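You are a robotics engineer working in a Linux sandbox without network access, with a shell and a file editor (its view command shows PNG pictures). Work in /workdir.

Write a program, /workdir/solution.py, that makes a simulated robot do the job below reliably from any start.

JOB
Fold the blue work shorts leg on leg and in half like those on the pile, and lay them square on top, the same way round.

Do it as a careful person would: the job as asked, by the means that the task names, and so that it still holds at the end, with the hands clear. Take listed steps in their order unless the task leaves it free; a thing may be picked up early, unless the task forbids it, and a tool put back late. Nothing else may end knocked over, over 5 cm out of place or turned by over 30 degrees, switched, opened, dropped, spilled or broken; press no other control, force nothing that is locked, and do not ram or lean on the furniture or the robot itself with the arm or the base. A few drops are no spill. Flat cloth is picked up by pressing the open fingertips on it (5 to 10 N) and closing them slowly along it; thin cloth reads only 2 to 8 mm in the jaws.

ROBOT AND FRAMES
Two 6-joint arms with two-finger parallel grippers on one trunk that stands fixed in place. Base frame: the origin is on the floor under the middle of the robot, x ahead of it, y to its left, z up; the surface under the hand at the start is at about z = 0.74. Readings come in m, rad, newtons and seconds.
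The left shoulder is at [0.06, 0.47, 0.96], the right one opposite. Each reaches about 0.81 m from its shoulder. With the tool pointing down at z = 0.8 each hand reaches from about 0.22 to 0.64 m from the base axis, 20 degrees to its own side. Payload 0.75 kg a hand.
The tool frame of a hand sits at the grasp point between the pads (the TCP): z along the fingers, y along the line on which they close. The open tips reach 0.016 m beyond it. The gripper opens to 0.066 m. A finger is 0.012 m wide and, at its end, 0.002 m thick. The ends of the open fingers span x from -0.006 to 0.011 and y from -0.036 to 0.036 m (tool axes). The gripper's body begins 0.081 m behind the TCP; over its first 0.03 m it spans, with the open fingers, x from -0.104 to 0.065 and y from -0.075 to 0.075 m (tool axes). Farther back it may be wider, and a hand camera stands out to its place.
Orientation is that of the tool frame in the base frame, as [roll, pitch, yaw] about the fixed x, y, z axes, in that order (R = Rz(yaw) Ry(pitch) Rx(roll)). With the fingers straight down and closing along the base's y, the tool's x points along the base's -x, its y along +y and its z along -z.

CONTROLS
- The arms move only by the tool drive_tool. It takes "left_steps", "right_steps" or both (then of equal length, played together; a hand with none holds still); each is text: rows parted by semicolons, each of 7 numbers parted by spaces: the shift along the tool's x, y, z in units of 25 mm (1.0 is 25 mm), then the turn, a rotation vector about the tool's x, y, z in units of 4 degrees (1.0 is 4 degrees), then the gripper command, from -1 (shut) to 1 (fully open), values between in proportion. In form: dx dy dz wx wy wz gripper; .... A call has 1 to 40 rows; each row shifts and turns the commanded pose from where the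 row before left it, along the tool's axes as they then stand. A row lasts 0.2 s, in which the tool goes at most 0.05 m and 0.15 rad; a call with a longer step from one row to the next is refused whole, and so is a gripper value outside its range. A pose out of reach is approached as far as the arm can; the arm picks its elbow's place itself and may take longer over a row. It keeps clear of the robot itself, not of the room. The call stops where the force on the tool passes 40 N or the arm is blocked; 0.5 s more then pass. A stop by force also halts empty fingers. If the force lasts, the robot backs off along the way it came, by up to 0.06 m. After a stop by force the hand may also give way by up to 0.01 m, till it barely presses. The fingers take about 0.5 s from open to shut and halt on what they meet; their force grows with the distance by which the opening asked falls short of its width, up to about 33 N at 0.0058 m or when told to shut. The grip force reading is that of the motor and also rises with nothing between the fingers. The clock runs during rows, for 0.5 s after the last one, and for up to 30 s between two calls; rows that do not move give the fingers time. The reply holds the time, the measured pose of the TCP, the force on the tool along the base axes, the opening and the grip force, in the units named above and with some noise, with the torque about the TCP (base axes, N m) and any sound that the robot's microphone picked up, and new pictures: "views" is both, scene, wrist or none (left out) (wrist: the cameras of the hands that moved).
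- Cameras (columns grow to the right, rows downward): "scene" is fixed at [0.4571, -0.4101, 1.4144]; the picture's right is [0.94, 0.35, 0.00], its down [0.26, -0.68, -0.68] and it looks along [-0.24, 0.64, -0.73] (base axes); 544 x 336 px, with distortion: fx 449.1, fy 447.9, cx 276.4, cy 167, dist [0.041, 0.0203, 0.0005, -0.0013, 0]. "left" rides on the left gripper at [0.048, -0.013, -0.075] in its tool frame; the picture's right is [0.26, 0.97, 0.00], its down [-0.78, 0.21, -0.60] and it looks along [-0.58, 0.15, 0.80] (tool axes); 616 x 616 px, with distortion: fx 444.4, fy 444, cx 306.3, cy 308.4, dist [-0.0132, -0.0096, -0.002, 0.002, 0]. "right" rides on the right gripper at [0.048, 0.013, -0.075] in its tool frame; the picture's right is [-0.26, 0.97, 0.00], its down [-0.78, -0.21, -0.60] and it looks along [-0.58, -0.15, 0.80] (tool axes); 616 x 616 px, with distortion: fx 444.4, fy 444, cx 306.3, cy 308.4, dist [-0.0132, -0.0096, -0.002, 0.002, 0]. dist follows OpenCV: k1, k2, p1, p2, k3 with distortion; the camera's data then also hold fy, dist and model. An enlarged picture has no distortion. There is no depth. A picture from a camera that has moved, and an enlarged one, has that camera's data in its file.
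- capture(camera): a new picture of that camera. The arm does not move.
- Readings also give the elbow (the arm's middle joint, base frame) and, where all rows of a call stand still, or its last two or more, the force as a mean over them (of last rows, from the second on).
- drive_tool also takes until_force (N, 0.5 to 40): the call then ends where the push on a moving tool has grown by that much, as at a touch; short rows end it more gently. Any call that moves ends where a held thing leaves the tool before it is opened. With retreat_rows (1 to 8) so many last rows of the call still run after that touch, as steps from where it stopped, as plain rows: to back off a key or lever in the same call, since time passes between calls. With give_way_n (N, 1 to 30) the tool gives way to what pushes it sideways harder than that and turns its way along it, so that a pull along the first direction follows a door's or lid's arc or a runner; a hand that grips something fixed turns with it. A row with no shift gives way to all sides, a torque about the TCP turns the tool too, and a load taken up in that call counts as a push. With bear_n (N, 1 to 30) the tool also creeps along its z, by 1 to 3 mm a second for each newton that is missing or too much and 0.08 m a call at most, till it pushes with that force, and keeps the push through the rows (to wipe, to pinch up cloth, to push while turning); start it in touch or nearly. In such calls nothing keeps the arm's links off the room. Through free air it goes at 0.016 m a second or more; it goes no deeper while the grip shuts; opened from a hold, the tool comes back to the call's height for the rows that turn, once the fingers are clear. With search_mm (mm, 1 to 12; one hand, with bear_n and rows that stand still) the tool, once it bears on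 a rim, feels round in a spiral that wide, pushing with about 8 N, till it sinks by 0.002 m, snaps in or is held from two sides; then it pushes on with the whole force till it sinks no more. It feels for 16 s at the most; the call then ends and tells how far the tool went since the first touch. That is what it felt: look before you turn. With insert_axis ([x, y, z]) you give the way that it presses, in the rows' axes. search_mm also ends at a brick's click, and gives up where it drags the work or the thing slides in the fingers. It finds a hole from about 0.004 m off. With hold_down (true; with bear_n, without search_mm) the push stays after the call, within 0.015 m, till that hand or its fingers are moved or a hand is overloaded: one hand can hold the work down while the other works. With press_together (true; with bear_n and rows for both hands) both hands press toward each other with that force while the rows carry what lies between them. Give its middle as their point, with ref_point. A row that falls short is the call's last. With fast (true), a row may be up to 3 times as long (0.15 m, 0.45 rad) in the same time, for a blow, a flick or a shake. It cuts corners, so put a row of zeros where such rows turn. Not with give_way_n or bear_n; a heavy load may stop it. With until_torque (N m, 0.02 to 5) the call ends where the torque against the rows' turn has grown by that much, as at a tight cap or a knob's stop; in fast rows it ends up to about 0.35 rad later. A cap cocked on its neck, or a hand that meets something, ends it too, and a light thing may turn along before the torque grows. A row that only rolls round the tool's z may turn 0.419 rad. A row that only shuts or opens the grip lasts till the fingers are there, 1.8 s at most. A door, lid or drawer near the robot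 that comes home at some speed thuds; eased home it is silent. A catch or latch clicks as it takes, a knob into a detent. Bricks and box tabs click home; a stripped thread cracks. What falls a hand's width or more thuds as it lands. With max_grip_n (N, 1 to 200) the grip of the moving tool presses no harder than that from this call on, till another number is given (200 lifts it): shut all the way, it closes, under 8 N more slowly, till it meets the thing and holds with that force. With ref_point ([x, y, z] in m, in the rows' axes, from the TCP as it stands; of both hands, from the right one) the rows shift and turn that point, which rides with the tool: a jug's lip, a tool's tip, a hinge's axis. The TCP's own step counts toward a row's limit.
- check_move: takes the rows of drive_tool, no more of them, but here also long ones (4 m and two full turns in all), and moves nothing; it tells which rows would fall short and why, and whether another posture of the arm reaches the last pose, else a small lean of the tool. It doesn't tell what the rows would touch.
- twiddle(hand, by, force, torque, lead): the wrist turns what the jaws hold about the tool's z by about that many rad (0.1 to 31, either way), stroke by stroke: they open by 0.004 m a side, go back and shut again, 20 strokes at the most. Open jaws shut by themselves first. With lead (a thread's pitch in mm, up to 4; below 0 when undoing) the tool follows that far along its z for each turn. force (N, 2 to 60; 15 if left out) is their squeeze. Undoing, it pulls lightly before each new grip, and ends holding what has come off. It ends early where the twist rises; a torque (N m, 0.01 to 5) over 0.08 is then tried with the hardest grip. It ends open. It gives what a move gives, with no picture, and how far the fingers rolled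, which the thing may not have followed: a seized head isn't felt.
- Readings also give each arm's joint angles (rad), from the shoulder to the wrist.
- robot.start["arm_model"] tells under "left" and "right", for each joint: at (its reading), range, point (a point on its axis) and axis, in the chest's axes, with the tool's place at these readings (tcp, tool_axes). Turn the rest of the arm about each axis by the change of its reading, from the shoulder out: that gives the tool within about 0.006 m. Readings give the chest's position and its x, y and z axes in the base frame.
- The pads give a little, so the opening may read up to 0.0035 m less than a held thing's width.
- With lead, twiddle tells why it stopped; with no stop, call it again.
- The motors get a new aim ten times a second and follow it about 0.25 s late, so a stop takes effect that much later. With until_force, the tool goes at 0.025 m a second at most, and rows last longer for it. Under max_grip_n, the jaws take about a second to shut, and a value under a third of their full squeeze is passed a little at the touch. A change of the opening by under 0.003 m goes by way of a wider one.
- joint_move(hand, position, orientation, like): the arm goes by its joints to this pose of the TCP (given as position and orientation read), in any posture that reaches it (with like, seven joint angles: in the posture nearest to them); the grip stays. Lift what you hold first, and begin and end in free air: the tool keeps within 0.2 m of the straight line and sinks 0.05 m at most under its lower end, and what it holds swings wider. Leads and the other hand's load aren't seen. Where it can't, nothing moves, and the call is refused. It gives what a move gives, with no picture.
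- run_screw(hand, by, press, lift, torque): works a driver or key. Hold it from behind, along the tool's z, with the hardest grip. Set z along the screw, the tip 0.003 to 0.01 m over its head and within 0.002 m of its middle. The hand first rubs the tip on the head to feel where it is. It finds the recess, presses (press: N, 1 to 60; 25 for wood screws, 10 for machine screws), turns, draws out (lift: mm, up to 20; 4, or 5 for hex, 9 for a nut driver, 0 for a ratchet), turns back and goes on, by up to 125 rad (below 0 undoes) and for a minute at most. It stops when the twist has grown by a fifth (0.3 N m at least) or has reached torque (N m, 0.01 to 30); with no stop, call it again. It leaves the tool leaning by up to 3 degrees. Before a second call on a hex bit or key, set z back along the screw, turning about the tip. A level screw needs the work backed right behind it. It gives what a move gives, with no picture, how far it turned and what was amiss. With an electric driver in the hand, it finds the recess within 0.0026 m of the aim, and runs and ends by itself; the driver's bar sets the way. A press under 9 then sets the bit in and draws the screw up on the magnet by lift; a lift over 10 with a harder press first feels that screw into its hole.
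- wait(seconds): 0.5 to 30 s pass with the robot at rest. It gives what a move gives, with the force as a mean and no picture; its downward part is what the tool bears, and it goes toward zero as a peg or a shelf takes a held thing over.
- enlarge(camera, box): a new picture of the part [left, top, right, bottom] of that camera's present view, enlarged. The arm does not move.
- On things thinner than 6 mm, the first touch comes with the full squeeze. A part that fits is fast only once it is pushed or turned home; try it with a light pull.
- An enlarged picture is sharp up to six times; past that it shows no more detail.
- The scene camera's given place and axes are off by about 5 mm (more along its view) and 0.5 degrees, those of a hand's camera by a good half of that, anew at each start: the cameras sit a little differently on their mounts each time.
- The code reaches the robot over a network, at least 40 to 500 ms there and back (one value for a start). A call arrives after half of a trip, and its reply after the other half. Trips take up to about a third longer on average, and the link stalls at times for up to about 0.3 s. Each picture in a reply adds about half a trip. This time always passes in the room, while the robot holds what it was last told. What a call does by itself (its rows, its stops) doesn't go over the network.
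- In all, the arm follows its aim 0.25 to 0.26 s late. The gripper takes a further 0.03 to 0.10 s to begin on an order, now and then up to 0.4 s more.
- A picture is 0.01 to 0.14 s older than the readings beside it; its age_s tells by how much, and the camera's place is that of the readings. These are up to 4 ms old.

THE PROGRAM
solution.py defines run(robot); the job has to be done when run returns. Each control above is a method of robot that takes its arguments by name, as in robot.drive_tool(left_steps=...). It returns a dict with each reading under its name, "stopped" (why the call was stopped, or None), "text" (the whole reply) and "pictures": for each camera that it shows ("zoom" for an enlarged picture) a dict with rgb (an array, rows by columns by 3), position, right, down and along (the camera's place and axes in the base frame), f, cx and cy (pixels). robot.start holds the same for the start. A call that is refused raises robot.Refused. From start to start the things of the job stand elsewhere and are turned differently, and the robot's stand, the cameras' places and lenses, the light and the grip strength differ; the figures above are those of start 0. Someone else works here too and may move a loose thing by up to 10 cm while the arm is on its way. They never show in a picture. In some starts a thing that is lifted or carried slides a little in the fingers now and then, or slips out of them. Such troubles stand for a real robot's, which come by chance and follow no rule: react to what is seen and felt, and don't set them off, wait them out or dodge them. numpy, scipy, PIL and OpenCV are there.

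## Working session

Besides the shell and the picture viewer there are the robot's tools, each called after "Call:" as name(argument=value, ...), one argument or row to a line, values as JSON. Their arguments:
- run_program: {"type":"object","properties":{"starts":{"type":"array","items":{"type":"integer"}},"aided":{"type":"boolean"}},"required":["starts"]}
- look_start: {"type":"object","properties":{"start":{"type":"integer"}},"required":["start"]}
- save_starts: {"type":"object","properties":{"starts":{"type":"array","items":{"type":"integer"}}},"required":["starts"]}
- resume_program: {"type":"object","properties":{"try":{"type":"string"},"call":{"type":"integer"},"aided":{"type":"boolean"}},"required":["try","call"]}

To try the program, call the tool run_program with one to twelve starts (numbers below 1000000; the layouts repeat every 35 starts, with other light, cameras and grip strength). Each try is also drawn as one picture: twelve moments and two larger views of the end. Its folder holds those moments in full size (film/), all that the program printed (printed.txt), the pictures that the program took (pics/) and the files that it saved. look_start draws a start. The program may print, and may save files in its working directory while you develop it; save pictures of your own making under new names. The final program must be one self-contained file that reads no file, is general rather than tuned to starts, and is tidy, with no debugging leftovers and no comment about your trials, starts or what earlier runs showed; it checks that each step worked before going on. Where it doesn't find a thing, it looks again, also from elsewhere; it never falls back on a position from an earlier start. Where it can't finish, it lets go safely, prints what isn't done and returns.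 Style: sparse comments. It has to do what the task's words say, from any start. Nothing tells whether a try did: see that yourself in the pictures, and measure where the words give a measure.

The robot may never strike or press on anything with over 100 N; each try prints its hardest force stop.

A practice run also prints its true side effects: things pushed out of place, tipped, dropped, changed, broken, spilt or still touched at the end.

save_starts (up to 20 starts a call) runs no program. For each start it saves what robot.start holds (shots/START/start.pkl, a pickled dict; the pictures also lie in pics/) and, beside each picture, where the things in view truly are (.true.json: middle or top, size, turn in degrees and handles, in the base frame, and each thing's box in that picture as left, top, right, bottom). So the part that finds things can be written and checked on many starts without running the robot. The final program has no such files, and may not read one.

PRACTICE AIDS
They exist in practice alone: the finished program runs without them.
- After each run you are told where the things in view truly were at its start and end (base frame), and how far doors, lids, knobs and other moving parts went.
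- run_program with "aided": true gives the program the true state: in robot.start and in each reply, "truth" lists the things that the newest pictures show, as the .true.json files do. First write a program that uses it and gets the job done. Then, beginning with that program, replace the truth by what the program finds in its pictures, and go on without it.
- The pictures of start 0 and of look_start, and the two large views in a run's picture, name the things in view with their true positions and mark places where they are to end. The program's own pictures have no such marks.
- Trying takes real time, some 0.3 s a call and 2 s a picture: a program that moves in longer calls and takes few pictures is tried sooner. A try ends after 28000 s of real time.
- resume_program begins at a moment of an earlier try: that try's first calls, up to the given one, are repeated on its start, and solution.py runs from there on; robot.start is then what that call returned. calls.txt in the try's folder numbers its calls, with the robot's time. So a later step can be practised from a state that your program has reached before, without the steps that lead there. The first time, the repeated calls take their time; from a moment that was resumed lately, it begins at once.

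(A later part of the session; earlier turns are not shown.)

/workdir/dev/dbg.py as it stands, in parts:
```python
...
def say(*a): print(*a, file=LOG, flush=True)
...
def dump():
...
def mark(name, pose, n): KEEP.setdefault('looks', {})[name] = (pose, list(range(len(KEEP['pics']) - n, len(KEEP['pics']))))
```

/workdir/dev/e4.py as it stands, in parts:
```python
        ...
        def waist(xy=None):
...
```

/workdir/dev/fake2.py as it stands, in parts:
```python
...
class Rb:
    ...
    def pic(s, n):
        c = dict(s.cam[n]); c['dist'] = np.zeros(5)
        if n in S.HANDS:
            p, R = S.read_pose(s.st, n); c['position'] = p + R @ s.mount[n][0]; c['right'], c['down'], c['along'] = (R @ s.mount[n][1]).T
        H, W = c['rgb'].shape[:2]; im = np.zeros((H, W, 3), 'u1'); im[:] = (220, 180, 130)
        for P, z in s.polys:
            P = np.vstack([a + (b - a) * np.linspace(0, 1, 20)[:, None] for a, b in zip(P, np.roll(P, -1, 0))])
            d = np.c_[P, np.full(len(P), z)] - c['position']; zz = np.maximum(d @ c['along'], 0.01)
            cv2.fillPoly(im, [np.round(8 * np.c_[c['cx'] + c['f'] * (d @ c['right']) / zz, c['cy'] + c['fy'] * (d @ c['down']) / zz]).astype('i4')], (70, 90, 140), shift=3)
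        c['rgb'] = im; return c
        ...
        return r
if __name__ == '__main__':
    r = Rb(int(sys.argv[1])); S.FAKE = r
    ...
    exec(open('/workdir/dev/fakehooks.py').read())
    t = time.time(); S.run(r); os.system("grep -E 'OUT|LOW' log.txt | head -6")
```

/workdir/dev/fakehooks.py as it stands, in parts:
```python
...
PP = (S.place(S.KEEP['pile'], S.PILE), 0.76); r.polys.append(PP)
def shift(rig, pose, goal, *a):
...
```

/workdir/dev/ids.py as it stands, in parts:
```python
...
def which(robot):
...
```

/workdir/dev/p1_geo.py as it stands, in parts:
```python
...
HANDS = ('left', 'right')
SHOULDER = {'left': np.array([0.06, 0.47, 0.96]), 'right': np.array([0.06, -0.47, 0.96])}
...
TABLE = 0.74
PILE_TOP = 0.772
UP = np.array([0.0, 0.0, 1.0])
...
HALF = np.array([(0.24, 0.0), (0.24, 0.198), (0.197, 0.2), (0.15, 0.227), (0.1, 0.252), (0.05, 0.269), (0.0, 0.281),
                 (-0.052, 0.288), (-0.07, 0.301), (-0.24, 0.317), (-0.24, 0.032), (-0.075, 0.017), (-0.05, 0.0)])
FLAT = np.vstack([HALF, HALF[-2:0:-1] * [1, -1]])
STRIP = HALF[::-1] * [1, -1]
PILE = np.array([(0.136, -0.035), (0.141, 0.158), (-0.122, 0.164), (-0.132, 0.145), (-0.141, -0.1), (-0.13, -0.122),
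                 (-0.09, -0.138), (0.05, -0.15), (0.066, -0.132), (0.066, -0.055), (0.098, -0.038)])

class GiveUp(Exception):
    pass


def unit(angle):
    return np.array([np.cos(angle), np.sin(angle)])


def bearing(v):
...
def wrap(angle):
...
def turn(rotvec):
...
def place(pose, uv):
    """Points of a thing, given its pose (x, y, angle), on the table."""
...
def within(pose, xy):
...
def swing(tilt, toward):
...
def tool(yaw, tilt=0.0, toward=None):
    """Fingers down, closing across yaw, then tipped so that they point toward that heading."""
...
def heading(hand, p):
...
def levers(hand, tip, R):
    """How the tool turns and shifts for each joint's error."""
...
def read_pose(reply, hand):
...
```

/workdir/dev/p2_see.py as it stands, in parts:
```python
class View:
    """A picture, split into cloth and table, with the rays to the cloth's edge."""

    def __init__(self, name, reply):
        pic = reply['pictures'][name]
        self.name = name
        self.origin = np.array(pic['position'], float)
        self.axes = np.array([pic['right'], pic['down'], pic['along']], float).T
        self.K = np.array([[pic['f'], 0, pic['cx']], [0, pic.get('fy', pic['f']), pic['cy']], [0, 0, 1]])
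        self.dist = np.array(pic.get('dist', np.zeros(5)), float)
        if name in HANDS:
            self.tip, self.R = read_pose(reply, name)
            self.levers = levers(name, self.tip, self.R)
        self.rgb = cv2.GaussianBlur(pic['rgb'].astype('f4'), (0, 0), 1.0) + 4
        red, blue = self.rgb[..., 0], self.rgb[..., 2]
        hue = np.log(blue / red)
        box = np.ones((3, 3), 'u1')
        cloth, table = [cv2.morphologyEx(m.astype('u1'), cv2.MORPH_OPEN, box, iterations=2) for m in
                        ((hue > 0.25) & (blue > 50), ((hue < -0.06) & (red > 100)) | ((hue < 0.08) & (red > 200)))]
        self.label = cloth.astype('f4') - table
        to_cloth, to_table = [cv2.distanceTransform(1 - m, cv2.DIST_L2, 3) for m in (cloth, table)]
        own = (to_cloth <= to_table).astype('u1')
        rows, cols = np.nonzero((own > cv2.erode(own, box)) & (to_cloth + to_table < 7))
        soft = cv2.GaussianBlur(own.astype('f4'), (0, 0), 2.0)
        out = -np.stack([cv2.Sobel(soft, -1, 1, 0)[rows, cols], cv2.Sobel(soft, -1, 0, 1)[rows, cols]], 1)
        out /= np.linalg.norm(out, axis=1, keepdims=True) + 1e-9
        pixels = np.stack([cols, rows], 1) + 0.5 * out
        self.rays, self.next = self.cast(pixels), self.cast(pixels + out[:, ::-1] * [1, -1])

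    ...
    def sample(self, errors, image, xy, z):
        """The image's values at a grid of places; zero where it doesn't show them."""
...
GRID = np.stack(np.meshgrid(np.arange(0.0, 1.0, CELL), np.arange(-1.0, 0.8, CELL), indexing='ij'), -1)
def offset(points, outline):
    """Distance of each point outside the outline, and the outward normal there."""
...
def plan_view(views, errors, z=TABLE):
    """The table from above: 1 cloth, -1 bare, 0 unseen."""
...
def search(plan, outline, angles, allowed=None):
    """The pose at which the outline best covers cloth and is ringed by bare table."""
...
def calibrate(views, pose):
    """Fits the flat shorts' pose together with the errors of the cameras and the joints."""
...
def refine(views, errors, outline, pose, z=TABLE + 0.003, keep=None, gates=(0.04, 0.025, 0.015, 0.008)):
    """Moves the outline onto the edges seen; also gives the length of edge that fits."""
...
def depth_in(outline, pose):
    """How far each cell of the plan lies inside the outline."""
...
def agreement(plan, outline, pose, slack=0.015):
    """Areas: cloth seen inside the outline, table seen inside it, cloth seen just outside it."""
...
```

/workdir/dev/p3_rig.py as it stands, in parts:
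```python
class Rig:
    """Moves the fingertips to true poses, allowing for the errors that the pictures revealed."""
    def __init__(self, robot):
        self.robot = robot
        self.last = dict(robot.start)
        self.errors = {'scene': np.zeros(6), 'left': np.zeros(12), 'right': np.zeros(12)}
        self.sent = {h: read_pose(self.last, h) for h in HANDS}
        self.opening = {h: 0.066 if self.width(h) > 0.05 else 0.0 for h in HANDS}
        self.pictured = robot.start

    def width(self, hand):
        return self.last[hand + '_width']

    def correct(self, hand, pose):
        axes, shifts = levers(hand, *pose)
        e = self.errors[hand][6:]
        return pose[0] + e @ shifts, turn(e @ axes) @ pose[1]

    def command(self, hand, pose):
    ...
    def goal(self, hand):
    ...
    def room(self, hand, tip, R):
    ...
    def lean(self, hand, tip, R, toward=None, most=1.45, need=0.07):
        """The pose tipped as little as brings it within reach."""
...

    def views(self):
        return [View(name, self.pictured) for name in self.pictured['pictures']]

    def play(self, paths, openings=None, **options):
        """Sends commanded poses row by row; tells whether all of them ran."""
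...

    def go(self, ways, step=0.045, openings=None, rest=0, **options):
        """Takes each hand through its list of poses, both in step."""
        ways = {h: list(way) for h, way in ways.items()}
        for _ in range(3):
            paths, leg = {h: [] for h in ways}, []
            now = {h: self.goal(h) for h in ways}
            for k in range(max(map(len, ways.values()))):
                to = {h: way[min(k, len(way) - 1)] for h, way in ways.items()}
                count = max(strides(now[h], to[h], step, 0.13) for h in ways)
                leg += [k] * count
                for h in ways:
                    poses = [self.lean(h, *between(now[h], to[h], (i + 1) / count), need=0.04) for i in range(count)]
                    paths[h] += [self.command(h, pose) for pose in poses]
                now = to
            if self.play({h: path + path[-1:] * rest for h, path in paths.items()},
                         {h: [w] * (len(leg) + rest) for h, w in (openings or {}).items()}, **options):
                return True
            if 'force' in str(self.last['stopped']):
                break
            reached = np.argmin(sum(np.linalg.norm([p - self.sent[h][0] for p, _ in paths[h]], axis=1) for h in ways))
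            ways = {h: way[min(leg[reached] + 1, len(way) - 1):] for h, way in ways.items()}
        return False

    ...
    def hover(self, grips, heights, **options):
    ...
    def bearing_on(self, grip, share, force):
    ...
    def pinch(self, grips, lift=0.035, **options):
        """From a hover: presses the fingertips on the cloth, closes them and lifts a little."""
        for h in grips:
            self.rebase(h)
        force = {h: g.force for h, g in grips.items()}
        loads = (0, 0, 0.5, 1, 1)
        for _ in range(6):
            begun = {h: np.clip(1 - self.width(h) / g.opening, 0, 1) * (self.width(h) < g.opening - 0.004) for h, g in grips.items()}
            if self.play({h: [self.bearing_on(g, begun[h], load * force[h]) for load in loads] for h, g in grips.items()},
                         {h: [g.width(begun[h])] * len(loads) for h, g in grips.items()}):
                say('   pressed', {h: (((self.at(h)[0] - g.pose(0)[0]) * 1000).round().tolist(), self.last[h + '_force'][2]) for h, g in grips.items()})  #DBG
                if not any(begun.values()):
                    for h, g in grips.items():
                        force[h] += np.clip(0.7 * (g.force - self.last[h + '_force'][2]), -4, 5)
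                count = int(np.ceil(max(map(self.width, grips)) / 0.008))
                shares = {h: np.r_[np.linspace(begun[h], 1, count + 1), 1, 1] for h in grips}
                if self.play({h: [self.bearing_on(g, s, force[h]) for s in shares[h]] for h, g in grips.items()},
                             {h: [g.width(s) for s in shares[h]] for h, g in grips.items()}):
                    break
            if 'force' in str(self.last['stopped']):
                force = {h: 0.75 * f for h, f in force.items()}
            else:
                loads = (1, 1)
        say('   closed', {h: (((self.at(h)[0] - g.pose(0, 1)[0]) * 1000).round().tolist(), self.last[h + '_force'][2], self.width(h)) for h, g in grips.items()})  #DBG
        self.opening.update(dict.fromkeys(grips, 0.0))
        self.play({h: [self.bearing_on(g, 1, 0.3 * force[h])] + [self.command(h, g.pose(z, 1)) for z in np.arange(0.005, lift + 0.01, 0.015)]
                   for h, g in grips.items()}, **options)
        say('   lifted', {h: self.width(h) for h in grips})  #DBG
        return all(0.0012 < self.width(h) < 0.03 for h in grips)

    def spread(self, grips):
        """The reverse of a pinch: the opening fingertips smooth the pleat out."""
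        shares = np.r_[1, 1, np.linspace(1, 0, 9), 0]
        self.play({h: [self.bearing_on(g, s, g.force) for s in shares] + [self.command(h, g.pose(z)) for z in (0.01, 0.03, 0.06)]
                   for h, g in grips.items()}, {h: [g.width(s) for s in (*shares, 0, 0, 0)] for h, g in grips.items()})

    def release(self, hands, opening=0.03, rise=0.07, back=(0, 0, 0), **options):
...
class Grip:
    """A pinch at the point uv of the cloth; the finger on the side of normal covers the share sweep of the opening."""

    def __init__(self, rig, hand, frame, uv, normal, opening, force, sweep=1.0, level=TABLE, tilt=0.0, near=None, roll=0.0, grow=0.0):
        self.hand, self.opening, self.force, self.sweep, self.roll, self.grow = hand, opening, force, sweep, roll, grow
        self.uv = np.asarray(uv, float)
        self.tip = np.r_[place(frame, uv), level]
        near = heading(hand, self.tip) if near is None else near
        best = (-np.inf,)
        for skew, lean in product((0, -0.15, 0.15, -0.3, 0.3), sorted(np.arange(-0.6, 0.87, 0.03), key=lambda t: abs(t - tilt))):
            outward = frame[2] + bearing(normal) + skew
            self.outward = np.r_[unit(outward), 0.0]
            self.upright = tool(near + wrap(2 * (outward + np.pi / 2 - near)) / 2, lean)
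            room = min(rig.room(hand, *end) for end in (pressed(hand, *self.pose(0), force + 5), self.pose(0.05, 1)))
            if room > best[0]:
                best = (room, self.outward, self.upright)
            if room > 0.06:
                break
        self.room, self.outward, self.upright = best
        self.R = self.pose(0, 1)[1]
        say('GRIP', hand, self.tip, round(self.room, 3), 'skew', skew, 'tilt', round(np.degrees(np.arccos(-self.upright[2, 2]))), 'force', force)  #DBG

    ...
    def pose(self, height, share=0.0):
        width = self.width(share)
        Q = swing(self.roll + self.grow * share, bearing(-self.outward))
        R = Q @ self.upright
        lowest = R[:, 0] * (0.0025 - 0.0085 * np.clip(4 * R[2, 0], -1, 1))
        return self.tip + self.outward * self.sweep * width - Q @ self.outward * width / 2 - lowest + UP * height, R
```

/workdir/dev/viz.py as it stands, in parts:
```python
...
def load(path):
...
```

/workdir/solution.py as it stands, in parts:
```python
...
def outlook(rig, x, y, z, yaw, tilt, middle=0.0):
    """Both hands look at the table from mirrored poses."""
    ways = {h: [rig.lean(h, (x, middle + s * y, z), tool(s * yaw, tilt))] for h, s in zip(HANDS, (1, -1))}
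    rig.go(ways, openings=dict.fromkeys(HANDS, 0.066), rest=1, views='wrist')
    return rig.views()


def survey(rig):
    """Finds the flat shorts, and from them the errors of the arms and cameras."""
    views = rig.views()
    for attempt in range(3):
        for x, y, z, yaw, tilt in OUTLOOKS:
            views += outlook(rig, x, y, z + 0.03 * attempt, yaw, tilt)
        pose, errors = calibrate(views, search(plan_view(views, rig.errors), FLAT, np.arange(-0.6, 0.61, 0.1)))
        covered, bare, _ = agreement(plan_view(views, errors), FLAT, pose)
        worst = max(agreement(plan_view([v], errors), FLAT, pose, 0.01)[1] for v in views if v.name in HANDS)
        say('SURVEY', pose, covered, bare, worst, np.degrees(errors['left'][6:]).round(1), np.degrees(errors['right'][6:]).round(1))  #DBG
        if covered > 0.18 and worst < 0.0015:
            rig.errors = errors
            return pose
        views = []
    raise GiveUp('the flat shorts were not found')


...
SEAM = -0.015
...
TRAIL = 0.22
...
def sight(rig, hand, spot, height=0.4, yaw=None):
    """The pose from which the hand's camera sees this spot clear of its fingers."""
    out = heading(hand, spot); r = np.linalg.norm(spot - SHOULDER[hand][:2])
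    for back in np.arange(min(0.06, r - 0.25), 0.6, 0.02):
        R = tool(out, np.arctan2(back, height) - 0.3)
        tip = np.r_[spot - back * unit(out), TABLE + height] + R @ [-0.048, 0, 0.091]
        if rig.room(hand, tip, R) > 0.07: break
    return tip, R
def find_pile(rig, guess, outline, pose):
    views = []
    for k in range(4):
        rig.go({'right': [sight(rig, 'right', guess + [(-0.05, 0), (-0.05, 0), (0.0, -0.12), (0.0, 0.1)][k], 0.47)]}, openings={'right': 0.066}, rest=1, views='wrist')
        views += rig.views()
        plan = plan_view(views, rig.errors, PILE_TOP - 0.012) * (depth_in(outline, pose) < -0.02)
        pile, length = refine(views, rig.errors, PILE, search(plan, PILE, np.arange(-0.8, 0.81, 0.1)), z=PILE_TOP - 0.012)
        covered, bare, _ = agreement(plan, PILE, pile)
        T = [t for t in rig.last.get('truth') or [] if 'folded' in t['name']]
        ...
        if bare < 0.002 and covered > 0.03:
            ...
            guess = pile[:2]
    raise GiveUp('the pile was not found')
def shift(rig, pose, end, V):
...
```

```bash
cd /workdir; mkdir -p v2; cp dev/p1_geo.py v2/a_geo.py; cp dev/p2_see.py v2/b_see.py; cp dev/p3_rig.py v2/c_rig.py
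python3 - <<'E'
import re
p='v2/a_geo.py'; s=open(p).read()
s=s.replace('''PILE = np.array([(0.136''','''SEAM, CREASE = -0.015, 0.008
FOLDED = np.array([(0.24, SEAM), (-0.05, SEAM), (-0.075, -0.017), (-0.24, -0.032), *STRIP[3:12]])
BUNDLE = np.array([(0.003, SEAM), (0.003, -0.283), (0.068, -0.3), (0.238, -0.31), (0.24, SEAM)])
CENTRE = np.array([0.106, -0.145])
ON_PILE = np.array([-0.113, 0.166])
PILE = np.array([(0.136''')
s=s.replace('''class GiveUp(Exception):
    pass
''','''class GiveUp(Exception):
    pass


class Slipped(Exception):
    pass
''')
open(p,'w').write(s)
p='v2/b_see.py'; s=open(p).read()
old=s[s.index('    """A picture, split'):s.index('        to_cloth, to_table')]
new='''    """A picture, split into the shorts (or the pile, a deeper blue) and their ground, with the rays to the edge."""

    def __init__(self, name, reply, shade=np.inf, pile=False):
        pic = reply['pictures'][name]
        self.name = name
        self.origin = np.array(pic['position'], float)
        self.axes = np.array([pic['right'], pic['down'], pic['along']], float).T
        self.K = np.array([[pic['f'], 0, pic['cx']], [0, pic.get('fy', pic['f']), pic['cy']], [0, 0, 1]])
        self.dist = np.array(pic.get('dist', np.zeros(5)), float)
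        if name in HANDS:
            self.tip, self.R = read_pose(reply, name)
            self.levers = levers(name, self.tip, self.R)
        red, _, blue = cv2.split(cv2.GaussianBlur(pic['rgb'].astype('f4'), (0, 0), 1.0) + 4)
        self.hue = hue = np.log(blue / red)
        wood = ((hue < -0.06) & (red > 100)) | ((hue < 0.08) & (red > 200))
        deep = (hue > shade + 0.095) & (blue > 50)
        pale = (hue > 0.25) & (blue > 50) & ~deep
        box = np.ones((3, 3), 'u1')
        cloth, table = [cv2.morphologyEx(m.astype('u1'), cv2.MORPH_OPEN, box, iterations=2)
                        for m in ((deep, wood) if pile else (pale, wood | deep))]
        self.label = cloth.astype('f4') - table
'''
s=s.replace(old,new)
open(p,'w').write(s)
p='v2/c_rig.py'; s=open(p).read()
s=s.replace('''        self.pictured = robot.start

''','''        self.shades = {}
        self.pictured = robot.start

''',1)
s=s.replace('''    def correct(self''','''    def holds(self, hand):
        return self.opening[hand] == 0 and 0.0008 < self.width(hand) < 0.03

    def correct(self''',1)
s=s.replace('''    def views(self):
        return [View(name, self.pictured) for name in self.pictured['pictures']]''','''    def views(self, names=None, pile=False):
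        return [View(name, self.pictured, self.shades.get(name, np.inf), pile)
                for name in self.pictured['pictures'] if names is None or name in names]''')
s=s.replace('''    def go(self, ways, step=0.045, openings=None, rest=0, **options):
        """Takes each hand through its list of poses, both in step."""''','''    def go(self, ways, step=0.045, openings=None, rest=0, holding=(), **options):
        """Takes each hand through its list of poses, both in step; breaks off if a holding hand loses the cloth."""''')
s=s.replace('''            if self.play({h: path + path[-1:] * rest for h, path in paths.items()},
                         {h: [w] * (len(leg) + rest) for h, w in (openings or {}).items()}, **options):
                return True
''','''            done = self.play({h: path + path[-1:] * rest for h, path in paths.items()},
                             {h: [w] * (len(leg) + rest) for h, w in (openings or {}).items()}, **options)
            if not all(map(self.holds, holding)):
                raise Slipped
            if done:
                return True
''')
s=s.replace("return all(0.0012 < self.width(h) < 0.03 for h in grips)","return all(map(self.holds, grips))")
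s=s.replace('''    def spread(self, grips):
        """The reverse of a pinch: the opening fingertips smooth the pleat out."""
        shares = np.r_[1, 1, np.linspace(1, 0, 9), 0]
        self.play({h: [self.bearing_on(g, s, g.force) for s in shares] + [self.command(h, g.pose(z)) for z in (0.01, 0.03, 0.06)]
                   for h, g in grips.items()}, {h: [g.width(s) for s in (*shares, 0, 0, 0)] for h, g in grips.items()})
''','''    def spread(self, grips, force):
        """The reverse of a pinch: the opening fingertips smooth the pleat out."""
        shares = np.r_[1, 1, np.linspace(1, 0, 9), 0]
        self.play({h: [self.bearing_on(g, s, force) for s in shares] for h, g in grips.items()},
                  {h: [g.width(s) for s in shares] for h, g in grips.items()})
        self.go({h: [g.pose(z) for z in (0.015, 0.07)] for h, g in grips.items()}, 0.02, {h: g.opening for h, g in grips.items()})
''')
s=s.replace("level=TABLE, tilt=0.0, near=None, roll=0.0, grow=0.0):","level=TABLE, tilt=0.0, roll=0.0):")
s=s.replace("self.hand, self.opening, self.force, self.sweep, self.roll, self.grow = hand, opening, force, sweep, roll, grow","self.hand, self.opening, self.force, self.sweep, self.roll = hand, opening, force, sweep, roll")
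s=s.replace("near = heading(hand, self.tip) if near is None else near","near = heading(hand, self.tip)")
s=s.replace("swing(self.roll + self.grow * share,","swing(self.roll,")
open(p,'w').write(s)
E
cat > v2/d_look.py <<'E'

def outlook(rig, x, y, z, yaw, tilt, middle=0.0):
    """Both hands look at the table from mirrored poses."""
    ways = {h: [rig.lean(h, (x, middle + s * y, z), tool(s * yaw, tilt))] for h, s in zip(HANDS, (1, -1))}
    rig.go(ways, openings=dict.fromkeys(HANDS, 0.066), rest=1, views='wrist')
    return rig.views()


def sight(rig, hand, spot, height):
    """The pose from which the hand's camera sees this spot clear of its fingers."""
    out = heading(hand, spot)
    for back in np.arange(min(0.06, np.linalg.norm(spot - SHOULDER[hand][:2]) - 0.25), 0.6, 0.02):
        R = tool(out, np.arctan2(back, height) - 0.3)
        tip = np.r_[spot - back * unit(out), TABLE + height] + R @ [-0.048, 0, 0.091]
        if rig.room(hand, tip, R) > 0.07:
            break
    return tip, R


def look_down(rig, spot, pile=False):
    rig.go({'right': [sight(rig, 'right', spot, 0.47)]}, openings={'right': 0.066}, rest=1, views='wrist')
    return rig.views(pile=pile)


def survey(rig):
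    """Finds the flat shorts, and from them the errors of the arms and cameras and the cloth's shade."""
    views = rig.views()
    for attempt in range(3):
        for x, y, z, yaw, tilt in ((0.36, 0.2, 1.08, -0.7, -0.25), (0.5, 0.15, 1.02, 0.0, -0.35),
                                   (0.33, 0.3, 1.05, -1.4, 0.0), (0.3, 0.16, 0.92, -0.5, 0.3)):
            views += outlook(rig, x, y, z + 0.03 * attempt, yaw, tilt)
        pose, errors = calibrate(views, search(plan_view(views, rig.errors), FLAT, np.arange(-0.6, 0.61, 0.1)))
        covered = agreement(plan_view(views, errors), FLAT, pose)[0]
        worst = max(agreement(plan_view([v], errors), FLAT, pose, 0.01)[1] for v in views if v.name in HANDS)
        say('SURVEY', pose, covered, worst, np.degrees(errors['left'][6:]).round(1), np.degrees(errors['right'][6:]).round(1))  #DBG
        if covered > 0.18 and worst < 0.0015:
            rig.errors = errors
            inner = depth_in(FLAT, pose) > 0.02
            for hand in HANDS:
                hues = np.concatenate([v.sample(errors, v.hue * (v.label > 0), GRID, TABLE)[inner] for v in views if v.name == hand])
                rig.shades[hand] = np.median(hues[hues > 0])
            KEEP['shades'] = rig.shades  #DBG
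            return pose
        views = []
    raise GiveUp('the flat shorts were not found')


def find_pile(rig, guess):
    z = PILE_TOP - 0.012
    views = []
    for step in ((-0.05, 0), (-0.05, 0), (0, -0.12), (0, 0.1), (0.1, 0)):
        views = views[-2:] + look_down(rig, guess + step, pile=True)
        plan = plan_view(views, rig.errors, z)
        pile, length = refine(views, rig.errors, PILE, search(plan, PILE, np.arange(-0.8, 0.81, 0.1)), z)
        covered, bare, _ = agreement(plan, PILE, pile)
        say('PILE', pile, length, covered, bare)  #DBG
        if bare < 0.002 and covered > 0.03:
            if length > 0.7:
                return pile
            guess = pile[:2]
    raise GiveUp('the pile was not found')


def locate(rig, outline, near, z=TABLE + 0.003, keep=None):
    """Looks for the shorts in this shape: their pose, the area that is amiss with it, and the views."""
    for attempt in range(2):
        x, y = place(near, (outline.min(0) + outline.max(0)) / 2)
        x, y, rise = np.clip(x, 0.34, 0.5), np.clip(y, -0.22, 0.15), 0.05 * attempt
        views = (outlook(rig, x - 0.085, 0.195, 1.07 + rise, -0.8, -0.22, y + 0.015)
                 + outlook(rig, x + 0.015, 0.145, 1.03 + rise, 0.0, -0.35, y + 0.04))
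        plan = plan_view(views, rig.errors, z)
        near, length = refine(views, rig.errors, outline, search(plan, outline, near[2] + np.arange(-0.3, 0.31, 0.1)), z, keep)
        covered, bare, beyond = agreement(plan, outline, near)
        say('LOCATE', len(outline), near, length, np.array([covered, bare, beyond]) * 1e4)  #DBG
        if covered + bare > 0.7 * cv2.contourArea(outline.astype('f4')):
            return near, bare + beyond, views
    raise GiveUp('the shorts were lost from sight')


def approach(rig, grips, outline, pose, height):
    """Brings the open hands over their grips, unless the cloth proves to have moved."""
    rig.hover(grips, (0.12,), rest=1, views='wrist')
    _, bare, beyond = agreement(plan_view(rig.views(), rig.errors, TABLE + 0.005), outline, pose, 0.03)
    say('APPROACH', bare * 1e4, beyond * 1e4)  #DBG
    if bare + beyond > 0.002:
        return False
    rig.hover(grips, (height,))
    return True


def edge_near(rig, views, pose, point, outward):
    """The point of the cloth's edge, as seen, that lies in or out from the given one."""
    found = []
    for view in views:
        points, normals, _ = view.edge(rig.errors, TABLE + 0.005)
        out, across = within([*point, bearing(outward)], within(pose, points)).T
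        facing = within([0, 0, pose[2]], normals) @ outward > 0.6
        found += list(out[facing & (np.abs(across) < 0.035) & (np.abs(out) < 0.08)])
    say('EDGE', len(found), point, np.round(np.percentile(found, [10, 50, 90]), 3) if found else None)  #DBG
    return np.add(point, np.multiply(outward, np.median(found) if len(found) > 4 else 0))

E
cat > v2/e_job.py <<'E'

def in_turn(*stations):
    return {h: [station[h] for station in stations] for h in stations[0]}


def let_go(rig):
    """Lowers what is still held, opens the hands and lifts them clear."""
    def level(hand, z):
        tip, R = rig.goal(hand)
        return [rig.lean(hand, np.r_[tip[:2], z(tip[2])], R)]

    held = [h for h in HANDS if rig.holds(h)]
    if held:
        rig.go({h: level(h, lambda z: min(z, PILE_TOP + 0.03)) for h in held}, 0.02)
    rig.release(HANDS, 0.05, 0.03)
    rig.go({h: level(h, lambda z: max(z, TABLE + 0.2)) for h in HANDS})


def side_point(u, side, bite):
    """A point this far inside a side seam of the flat shorts, and the way out from it."""
    behind, width, ahead = np.interp((u - 0.02, u, u + 0.02), HALF[9:0:-1, 0], HALF[9:0:-1, 1])
    normal = unit(np.arctan2(0.04 * side, behind - ahead))
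    return np.array([u, side * width]) - bite * normal, normal


def shift(rig, pose, extra):
    """Draws the flat shorts to where the right hand reaches the left hem. The left hand keeps its hold."""
    end = np.array([0.525, min(-0.125, pose[1] - 0.01), 0.03])
    way = within([0, 0, pose[2]], end[:2] - pose[:2])
    u = np.clip(0.1 * way[0] / max(-way[1], 0.01), -0.15, 0.13)
    grips = {'right': Grip(rig, 'right', pose, *side_point(u, -1, 0.04), 0.054, 10),
             'left': Grip(rig, 'left', pose, *side_point(V['ul'], 1, 0.025 + extra), 0.04 + 2 * extra, 10)}
    if not (approach(rig, grips, FLAT, pose, 0.025) and rig.pinch(grips, 0.02)):
        raise Slipped

    def at(share, z):
        frame = pose + (end - pose) * share
        return {h: rig.lean(h, np.r_[place(frame, g.uv), z if h == 'right' else TABLE + 0.02], g.R) for h, g in grips.items()}

    rig.go(in_turn(at(0.1, TABLE + 0.08), at(1, TABLE + 0.08), at(1, TABLE + 0.05)), 0.025, holding=HANDS)
    rig.release(['right'])
    return end, grips['left']


def take_hem(rig, pose, attempt):
    """Looks at the left leg and pinches its outer hem corner with the right hand."""
    for x, z in ((0.31, 1.0), (0.33, 1.08)):
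        rig.go({'right': [rig.lean('right', (x, -0.06, z), tool(1.4, -0.1))]}, openings={'right': 0.066}, rest=1, views='wrist')
        seen, length = refine(rig.views(), rig.errors, FLAT, pose, keep=lambda uv: (uv[:, 1] > 0) & (uv[:, 0] < 0))
        say('AFTER SHIFT', seen, length, place(seen, (-0.24, 0.317)))  #DBG
        if length > 0.25:
            grip = Grip(rig, 'right', seen, (-0.215 + 0.006 * attempt, 0.298), unit(np.pi + 0.12), 0.04 + 0.008 * attempt, 9)
            rig.hover({'right': grip}, (0.1, 0.025))
            if rig.pinch({'right': grip}, 0.02):
                return seen, grip
            rig.release(['right'], 0.04)
            return seen, None
    raise GiveUp('the left hem was not found')


def fold(rig, pose, waist):
    """Raises the left half, draws the shorts back within reach, and lays that half on the other."""
    for attempt in range(3):
        pose, hem = take_hem(rig, pose, attempt)
        if hem:
            break
    else:
        raise GiveUp('the left hem could not be picked up')
    grips = {'left': waist, 'right': hem}
    span = np.linalg.norm(waist.uv - hem.uv) + 0.006

    def at(frame, shape, tilt=None):
        tips = []
        for grip, stretch in ((waist, V['ls']), (hem, V['rs'])):
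            v, z = shape(grip.uv[1])
            tips.append(np.r_[place(frame, (grip.uv[0], v if v > 0 else v * stretch)), TABLE + 0.012 + z])
        left, right = tips
        for _ in range(8):
            gap = (span / np.linalg.norm(left - right) - 1) * (left - right) * [0.5, 0.5, 0]
            left += gap
            right -= gap
            right[0] = max(right[0], 0.205)
            dx, _, dz = right - SHOULDER['right']
            right[1] = min(right[1], SHOULDER['right'][1] + np.sqrt(0.76 ** 2 - dx ** 2 - dz ** 2))
            while np.linalg.norm((left - SHOULDER['left'])[:2]) > 0.738:
                left[:2] += 0.002 * unit(frame[2] + np.pi / 2)
        return {'left': rig.lean('left', left, turn(UP * (frame[2] - pose[2])) @ waist.R),
                'right': rig.lean('right', right, hem.R if tilt is None else tool(np.pi / 2 + frame[2], tilt))}

    def hang(a, extra=0.0):
        return lambda s: (a * np.arcsinh((s + extra) / a) - extra, np.hypot(a, s + extra) - a)

    def arc(q):
        return lambda s: (-q * s, s * np.interp(q, (0, 0.12, 0.2, 0.45, 0.72, 0.88, 1), (0.96, 0.84, 0.78, 0.58, 0.36, 0.19, 0.02)))

    def follow(views, frame):
        return refine(views, rig.errors, STRIP, frame, keep=lambda uv: uv[:, 1] < -0.06, gates=(0.05, 0.03, 0.015, 0.008))[0]

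    back = np.array([0.43, 0.21, 0.15])
    rig.go(in_turn(at(pose, hang(0.6)), at(pose, hang(0.15)), at(0.6 * pose + 0.4 * back, hang(0.085, 0.15)), at(back, hang(0.085, 0.15))),
           0.025, holding=HANDS)
    frame = back + [-0.01, -0.02, 0.17]
    rig.go(in_turn(at(frame, hang(0.05, 0.05)), at(frame, arc(0)), at(frame, arc(0.12)), at(frame, arc(0.2))), 0.03, holding=HANDS, views='wrist')
    views = rig.views(['left'])
    frame = follow(views, frame)
    say('TOP', frame, {h: rig.width(h) for h in HANDS})  #DBG
    rig.go(in_turn(at(frame, arc(0.45), 0.1), at(frame, arc(0.72), -0.35)), 0.03, views='wrist')
    frame = follow(views + rig.views(), frame)
    say('LATE', frame)  #DBG
    rig.go(in_turn(at(frame, arc(0.88), V['tilt'] - 0.3), at(frame, arc(1), V['tilt'])), 0.025)
    say('PLACED', {h: (within(frame, rig.at(h)[0][:2]), grips[h].uv, rig.width(h)) for h in HANDS})  #DBG
    rig.release(['right'], 0.05, back=np.r_[-0.022 * unit(frame[2]), 0])
    rig.release(['left'])
    return frame


def leg_on_leg(rig, pose):
    for attempt in range(4):
        try:
            strip, amiss, _ = locate(rig, FOLDED, fold(rig, *shift(rig, pose, 0.003 * attempt)))
            mark('strip', strip, 2)  #DBG
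            if amiss > 0.006:
                raise GiveUp('the legs do not lie on each other')
            return strip
        except Slipped:
            let_go(rig)
            pose, amiss, _ = locate(rig, FLAT, pose)
            if amiss > 0.01:
                raise GiveUp('the shorts slipped and no longer lie flat')
    raise GiveUp('the shorts could not be picked up')


def lay_site(pile, ends):
    """Where to lay the halved shorts: beside the pile, in reach, and facing the way they will be drawn."""
    outline = place(pile, PILE)
    angle = min(0.5 * pile[2] - 0.06, -0.02)
    least = 0.265 - place([0, 0, angle], ends)[:, 0].min()
    for far in np.arange(0.3, 0.8, 0.01):
        x, y = place(pile, ON_PILE + [0, far])
        for x in np.arange(min(max(x, least), 0.43), max(least, min(x - 0.02, 0.41)) - 0.001, -0.01):
            site = np.array([x, y, angle])
            laid = place(site + [0, 0, 0.08], BUNDLE)
            reach = np.linalg.norm(place(site, ends[0] + [(0, 0), (0.24, 0)]) - SHOULDER['left'][:2], axis=1)
            if (reach < (0.68, 0.75)).all() and min(offset(laid, outline)[0].min(), offset(outline, laid)[0].min()) > 0.045:
                return site
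    return np.array([0.38, 0.14, angle])


def hang_and_lay(rig, grips, pose, pile):
    """Lifts the shorts by the crease till both halves hang together, and lays them down legs first."""
    ends = np.array([(CREASE, g.uv[1] + taut) for g, taut in zip(grips.values(), (0.003, -0.003))])
    site = lay_site(pile, ends + [0.02, 0])
    say('LAY AT', site, 'pile', pile)  #DBG

    def at(frame, u, z):
        return {h: rig.lean(h, np.r_[place(frame, end + [u, 0]), TABLE + z], turn(UP * (frame[2] - pose[2])) @ g.R)
                for (h, g), end in zip(grips.items(), ends)}

    rig.go(in_turn(at(pose, grips['left'].uv[0] - CREASE, 0.27), at(site, 0.26, 0.27), at(site, 0.26, 0.25)), 0.025, rest=2)
    rig.go(in_turn(at(site, 0.2, 0.185), at(site, 0.125, 0.12), at(site, 0.04, 0.05), at(site, 0.02, 0.024)), 0.02)
    rig.release(HANDS)
    return site + [0, 0, 0.08]


def locate_bundle(rig, near):
    found = locate(rig, BUNDLE, near, TABLE + 0.012, lambda uv: uv[:, 1] > -0.2)
    mark('bundle' + str(len(KEEP['looks']) - 1), found[0], 2)  #DBG
    return found


def in_half(rig, strip, pile):
    across = dict(zip(HANDS, (SEAM - 0.025, V['hv'])))
    for attempt in range(3):
        grips = {h: Grip(rig, h, strip, (CREASE, v), (1, 0), 0.066, 15, 0.5, tilt=0.3) for h, v in across.items()}
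        if approach(rig, grips, FOLDED, strip, 0.035):
            if rig.pinch(grips, 0.065) and min(map(rig.width, HANDS)) > 0.004 - 0.001 * attempt:
                break
            rig.spread(grips, 6)
        strip = locate(rig, FOLDED, strip)[0]
    else:
        raise GiveUp('the shorts could not be picked up by the middle')
    bundle, amiss, views = locate_bundle(rig, hang_and_lay(rig, grips, strip, pile))
    for _ in range(2):
        if amiss < 0.003:
            break
        grips = {h: Grip(rig, h, bundle, edge_near(rig, views, bundle, (0.02, v), (-1, 0)) + [0.03, 0], (-1, 0), 0.05, 12, tilt=0.3)
                 for h, v in across.items()}
        rig.hover(grips, (0.12, 0.045))
        if rig.pinch(grips):
            bundle = hang_and_lay(rig, grips, bundle, pile)
        else:
            let_go(rig)
        bundle, amiss, views = locate_bundle(rig, bundle)
    if amiss > 0.006:
        raise GiveUp('the shorts do not lie neatly in half')
    return bundle, views


def trailed(pose, uv, path):
    """The angle into which the shorts trail as their point uv is drawn along the path."""
    ahead = bearing(CENTRE - uv)
    axle = place(pose, uv + TRAIL * unit(ahead))
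    for point in path:
        axle = point + TRAIL * unit(bearing(axle - point))
    return wrap(bearing(axle - path[-1]) - ahead)


def tow_path(pose, uv, target):
    """A bowed path that leaves the shorts at the target's angle."""
    a, b = place(pose, uv), place(target, uv)
    t = np.linspace(0, 1, 41)[:, None]
    most = min(0.09, 0.25 * np.linalg.norm(b - a))
    paths = [a + (b - a) * t + bow * np.sin(np.pi * t ** 1.3) * unit(target[2]) for bow in np.linspace(-most, most, 37)]
    return min(paths, key=lambda path: abs(trailed(pose, uv, path) - target[2]))


def tow(rig, pose, grip, target):
    """Draws the shorts onto the pile by their side while the left hand's camera follows them."""
    first, uv = pose[2], grip.uv + [0, 0.028]
    held = uv

    def at(point, z, angle):
        return rig.lean('right', np.r_[point, z], turn(UP * (angle - first)) @ grip.R)

    for left in (0.3, 0.18, 0.09, 0):
        if left and np.linalg.norm(place(pose, uv) - place(target, uv)) < left + 0.06:
            continue
        path = tow_path(pose, uv, target)
        path = path[np.linalg.norm(path - path[-1], axis=1) >= left]
        angle = trailed(pose, uv, path)
        pose = np.r_[path[-1] - place([0, 0, angle], uv), angle]
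        say('TOW', path[0], path[-1], 'expect', pose, 'target', target)  #DBG
        rig.go({'right': [at(point, TABLE + V['h'], angle) for point in path[:0:-4][::-1]],
                'left': [sight(rig, 'left', place(pose, (0.1, -0.1)), 0.4)]}, 0.025, rest=1, holding=['right'], views='wrist')
        if left:
            seen, length = refine(rig.views(['left']), rig.errors, BUNDLE, pose, TABLE + 0.014, lambda q: q[:, 1] > -0.12)
            tip = rig.at('right')[0][:2]
            say('SEEN', seen, length, 'uv', within(seen, tip), rig.width('right'))  #DBG
            if length > 0.25:
                angle, uv = seen[2], np.clip(within(seen, tip), held - (0.03, 0.02), held + 0.03)
            pose = np.r_[tip - place([0, 0, angle], uv), angle]
    rest = Grip(rig, 'right', target, held + [0, -0.005], (0, -1), 0.066, 5, level=PILE_TOP + V['level'], roll=V['roll'])
    rig.go({'right': [rest.pose(0.015, 1)]}, 0.02)
    rig.spread({'right': rest}, V['press'])


def stack(rig, pose, views, pile):
    for attempt in range(4):
        rig.go({'left': [sight(rig, 'left', place(pose, (0.08, 0.03)), 0.4)]})
        pile = find_pile(rig, pile[:2])
        target = np.r_[place(pile, ON_PILE), pile[2]]
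        KEEP['target'] = target; KEEP['on'] = ON_PILE  #DBG
        edge = edge_near(rig, views, pose, (V['u'], -0.3), (0, -1))
        grips = {'right': Grip(rig, 'right', pose, edge + [0.004 * attempt, V['in'] + 0.003 * attempt], (0, -1), 0.062, V['tf'], 0.5)}
        if approach(rig, grips, BUNDLE, pose, 0.035):
            if rig.pinch(grips, 0.02):
                rig.go({'right': [(np.r_[place(pose, grips['right'].uv + [0, 0.025]), TABLE + 0.06], grips['right'].R)]}, 0.02, rest=2, views='wrist')
                say('   raised', rig.width('right'))  #DBG
            # Both legs in the jaws read about twice as much as one.
            if rig.width('right') > 0.0058 - 0.0007 * attempt:
                tow(rig, pose, grips['right'], target)
                return target
            rig.go({'right': [grips['right'].pose(0.015, 1)]}, 0.02)
            rig.spread(grips, 6)
        pose, _, views = locate_bundle(rig, pose)
    raise GiveUp('the folded shorts could not be picked up')


def inspect(rig, target):
    rig.go({'left': [rig.lean('left', (0.35, 0.2, 1.05), tool(-0.7))]})
    views = [view for step in ((-0.1, 0), (0, 0.1), (0, -0.1)) for view in look_down(rig, place(target, CENTRE + step))]
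    mark('target', target, 3)  #DBG
    z = PILE_TOP + 0.012
    plan = plan_view(views, rig.errors, z)
    pose, length = refine(views, rig.errors, BUNDLE, target, z, lambda uv: uv[:, 1] > -0.22)
    covered, bare, beyond = agreement(plan, BUNDLE, pose, 0.02)
    off, turned = np.linalg.norm(place(pose, CENTRE) - place(target, CENTRE)), np.degrees(pose[2] - target[2])
    say('FINAL', within(target, place(pose, CENTRE)) - CENTRE, round(turned, 1), length, np.array([covered, bare, beyond]) * 1e4)  #DBG
    if covered < 0.05 or bare + beyond > 0.005 or off > 0.035 or abs(turned) > 12:
        raise GiveUp(f'the shorts do not lie neat and square on the pile ({off * 100:.1f} cm off, turned {turned:.0f} degrees)')
    print(f'Done: the shorts lie on the pile, {off * 100:.1f} cm off and turned {turned:.0f} degrees.')


def run(robot):
    rig = Rig(robot)
    variant(robot)  #DBG
    try:
        flat = survey(rig)
        pile = find_pile(rig, SHOULDER['right'][:2] + [0.35, -0.05])
        strip = leg_on_leg(rig, flat)
        bundle, views = in_half(rig, strip, pile)
        inspect(rig, stack(rig, bundle, views, pile))
    except (GiveUp, Slipped, robot.Refused) as trouble:
        print('Not done:', trouble)
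        say('NOT DONE', repr(trouble))  #DBG
        let_go(rig)
    finally: dump()  #DBG
E
sed -i "s/^ON_PILE = .*/&\nTRAIL = 0.22/" v2/a_geo.py
cat > v2/mk.sh <<'E'
cd /workdir; cat v2/a_geo.py dev/dbg.py v2/var.py v2/b_see.py v2/c_rig.py v2/d_look.py v2/e_job.py > solution.py
E
ls shots | tr '\n' ' '; python3 -c "
import pickle
s=pickle.load(open('shots/0/start.pkl','rb')); print(s.keys()); print(s['text'][:300] if 'text' in s else '')"
```

```text
0 1 10 11 12 13 14 15 16 17 18 19 2 20 21 22 23 24 25 26 27 28 29 3 30 31 32 33 34 4 5 6 7 8 9 dict_keys(['stopped', 'text', 'time_s', 'left_position', 'left_orientation', 'left_force', 'left_torque', 'left_width', 'left_grip_force', 'left_joint angles', 'left_elbow', 'right_position', 'right_orientation', 'right_force', 'right_torque', 'right_width', 'right_grip_force', 'right_joint angles', 'right_elbow', 'chest position', 'chest axes', 'pictures', 'arm_model'])
time_s: 0.0
left_position: [0.3251, 0.1411, 1.0334]
left_orientation: [3.131, -0.007, 3.14]
left_force: [-0.9, -0.5, -0.2]
left_torque: [0.02, -0.04, 0.02]
left_width: 0.0661
left_grip_force: 0.1
left_joint angles: [0.894, 0.225, 0.0, 1.365, 0.0, 1.564, 0.89]
left_elbow: [0.137, 0.3728, 1.2367]
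righ
```

```bash
cd /workdir; cat dev/ids.py > v2/var.py; cat >> v2/var.py <<'E'
V = dict(ul=0.13, ls=1.0, rs=0.9, tilt=0.4, hv=-0.24, h=0.082, level=0.004, roll=-0.1, press=5, u=0.115, tf=14); V['in'] = 0.047
STARTS = [21, 10, 4, 9, 20, 11, 27, 26, 31, 24, 6, 7]
def variant(robot):
    n = which(robot); i = STARTS.index(n) if n in STARTS else n % 12
    V.update(rs=(0.89, 0.925)[i % 2], tilt=(0.4, 0.15)[i // 2 % 2], h=(0.082, 0.105)[(i + i // 4) % 2], press=(4, 8)[i // 3 % 2], u=(0.115, 0.125)[i // 6])
    V['in'] = (0.046, 0.054)[(i // 2 + i // 6) % 2]
    say(V)
E
sh v2/mk.sh
cat > v2/fake.py <<'E'
"""kinematic dry run: python3 v2/fake.py START [file]"""
import sys,re
src=open('/workdir/dev/fake2.py').read().split("if __name__")[0]
src=src.replace("(70, 90, 140), shift=3)","(60, 90, 145) if abs(z - 0.76) < 1e-6 else (80, 100, 150), shift=3)")
exec(src)
n=int(sys.argv[1]); r=Rb(n)
T=[t for f in ('scene','right') for t in json.load(open(f'/workdir/shots/{n}/pics/000_{f}.true.json'))['things'] if 'folded' in t['name']]
PILES = {31: (0.493, -0.474, -5), 20: (0.353, -0.455, -2), 11: (0.35, -0.556, 3), 24: (0.441, -0.443, -17), 17: (0.427, -0.542, -7), 7: (0.431, -0.457, 2), 26: (0.384, -0.674, -22), 12: (0.448, -0.525, 2), 21: (0.364, -0.574, 17), 19: (0.426, -0.558, -6), 10: (0.419, -0.563, 12), 3: (0.447, -0.527, -13), 9:(0.343,-0.44,5),27:(0.405,-0.664,2),4:(0.38,-0.532,17)}
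p=PILES.get(n,(0.41,-0.5,0)); PP=(S.place(np.array([p[0],p[1],np.radians(p[2])]),S.PILE),0.76); r.polys.insert(0,PP)
def show(o,pose,z): r.polys=[PP,(S.place(pose,o),z)]
def after(name,fn):
    f=getattr(S,name)
    def g(*a,**k):
        out=f(*a,**k); fn(out,*a); return out
    setattr(S,name,g)
after('shift',lambda out,*a:show(S.FLAT,out[0],0.743))
after('take_hem',lambda out,*a:show(S.FOLDED,np.array([0.415,0.185,0.35]),0.743))
after('hang_and_lay',lambda out,*a:show(S.BUNDLE,out,0.752))
after('tow',lambda out,rig,pose,grip,target,*a:show(S.BUNDLE,target,0.784))
_say=S.say
def say(*a):
    if a[0]=='TOW': show(S.BUNDLE,a[4],0.754)
    _say(*a)
S.say=say
S.run(r); os.system("grep -E 'OUT|LOW' log.txt | head -6")
E
for s in 21 26 9; do python3 v2/fake.py $s; done; grep -vE '^#|pressed|closed|lifted' /tmp/fk/log.txt | cut -c1-180
```

```text
Done: the shorts lie on the pile, 0.1 cm off and turned -0 degrees.
Done: the shorts lie on the pile, 0.2 cm off and turned -0 degrees.
Done: the shorts lie on the pile, 0.2 cm off and turned -0 degrees.
{'ul': 0.13, 'ls': 1.0, 'rs': 0.925, 'tilt': 0.15, 'hv': -0.24, 'h': 0.105, 'level': 0.004, 'roll': -0.1, 'press': 8, 'u': 0.115, 'tf': 14, 'in': 0.054}
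SURVEY [ 0.42   0.09  -0.001] 0.25315 0.0 [-0.1  0.   0.   0.  -0.1 -0. ] [ 0.   0.1  0.   0.  -0.   0.1]
PILE [ 0.343 -0.44   0.086] 0.7000000000000001 0.056825 0.0
GRIP right [ 0.458 -0.141  0.74 ] 0.33 skew 0 tilt 0 force 10
GRIP left [0.539 0.304 0.74 ] 0.366 skew 0 tilt 0 force 10
APPROACH 0.0 0.0
AFTER SHIFT [ 0.525 -0.125  0.029] 0.74 [0.275 0.185]
GRIP right [0.301 0.166 0.74 ] 0.072 skew 0 tilt 34 force 9
TOP [0.415 0.185 0.349] {'left': 0.007, 'right': 0.007}
LATE [0.415 0.185 0.348]
PLACED {'left': (array([ 0.124, -0.214]), array([0.119, 0.215]), 0.007), 'right': (array([-0.22 , -0.277]), array([-0.215,  0.298]), 0.007)}
LOCATE 13 [0.415 0.185 0.349] 1.62 [1186.75    0.      0.  ]
GRIP left [0.436 0.15  0.74 ] 0.353 skew 0 tilt 17 force 15
GRIP right [ 0.505 -0.038  0.74 ] 0.071 skew -0.15 tilt 22 force 15
APPROACH 0.0 0.0
LAY AT [ 0.242  0.075 -0.02 ] pile [ 0.343 -0.44   0.086]
LOCATE 5 [0.242 0.075 0.059] 0.7000000000000001 [676.   0.   0.]
PILE [ 0.343 -0.44   0.087] 1.1400000000000001 0.07412500000000001 0.0
EDGE 36 (0.115, -0.3) [0.002 0.004 0.01 ]
GRIP right [ 0.371 -0.168  0.74 ] 0.57 skew 0 tilt 0 force 14
APPROACH 0.0 0.0
   raised 0.007
TOW [ 0.37 -0.14] [ 0.275 -0.325] expect [ 0.236 -0.078 -0.321] target [ 0.216 -0.284  0.087]
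SEEN [ 0.236 -0.078 -0.323] 0.54 uv [ 0.116 -0.222] 0.007
TOW [ 0.275 -0.325] [ 0.279 -0.439] expect [ 0.214 -0.198 -0.22 ] target [ 0.216 -0.284  0.087]
SEEN [ 0.214 -0.198 -0.221] 0.46 uv [ 0.117 -0.221] 0.007
TOW [ 0.279 -0.439] [ 0.352 -0.494] expect [ 0.216 -0.284  0.087] target [ 0.216 -0.284  0.087]
GRIP right [ 0.35  -0.5    0.776] 0.42 skew 0 tilt 0 force 5
FINAL [0.001 0.001] -0.1 0.76 [679.   0.   0.]
```

```bash
cd /workdir; python3 - <<'E'
p='v2/a_geo.py'; s=open(p).read()
s=s.replace("TRAIL = 0.22","DRAG, TRAIL = np.array([0.11, -0.09]), 0.22")
open(p,'w').write(s)
p='v2/e_job.py'; s=open(p).read()
s=s.replace("ahead = bearing(CENTRE - uv)","ahead = bearing(DRAG - uv)")
s=s.replace("""    return min(paths, key=lambda path: abs(trailed(pose, uv, path) - target[2]))""","""    return min(paths, key=lambda path: abs(trailed(pose, uv, path) - target[2]) + 20 * max(0.29 - path[:, 0].min(), 0))""")
s=s.replace("""        angle = trailed(pose, uv, path)
""","""        angle = trailed(pose, uv, path)
        KEEP.setdefault('tows', []).append((pose, uv, path, len(KEEP['pics'])))  #DBG
""")
s=s.replace("""            if length > 0.25:
                angle, uv""","""            KEEP.setdefault('seen', []).append((seen, length, tip))  #DBG
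            if length > 0.25:
                angle, uv""")
s=s.replace("""    covered, bare, beyond = agreement(plan, BUNDLE, pose, 0.02)
""","""    covered, bare, beyond = agreement(plan, BUNDLE, pose, 0.02)
    KEEP['final'] = pose  #DBG
""")
open(p,'w').write(s)
E
sh v2/mk.sh; for s in 21 9; do python3 v2/fake.py $s; grep -E '^TOW|LAY' /tmp/fk/log.txt; done
```

```text
Done: the shorts lie on the pile, 0.1 cm off and turned -0 degrees.
LAY AT [ 0.242 -0.037 -0.02 ] pile [ 0.364 -0.574  0.297]
TOW [ 0.371 -0.262] [ 0.346 -0.336] expect [ 0.246 -0.097 -0.062] target [ 0.208 -0.448  0.295]
TOW [ 0.346 -0.336] [ 0.303 -0.475] expect [ 0.235 -0.224 -0.195] target [ 0.208 -0.448  0.295]
TOW [ 0.303 -0.475] [ 0.309 -0.586] expect [ 0.219 -0.342 -0.106] target [ 0.208 -0.448  0.295]
TOW [ 0.309 -0.586] [ 0.388 -0.637] expect [ 0.22  -0.438  0.235] target [ 0.208 -0.448  0.295]
Done: the shorts lie on the pile, 0.2 cm off and turned -0 degrees.
LAY AT [ 0.242  0.075 -0.02 ] pile [ 0.343 -0.44   0.086]
TOW [ 0.37 -0.14] [ 0.301 -0.314] expect [ 0.233 -0.073 -0.205] target [ 0.216 -0.284  0.087]
TOW [ 0.301 -0.314] [ 0.298 -0.421] expect [ 0.217 -0.184 -0.149] target [ 0.216 -0.284  0.087]
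TOW [ 0.298 -0.421] [ 0.351 -0.494] expect [ 0.216 -0.284  0.087] target [ 0.216 -0.284  0.087]
```

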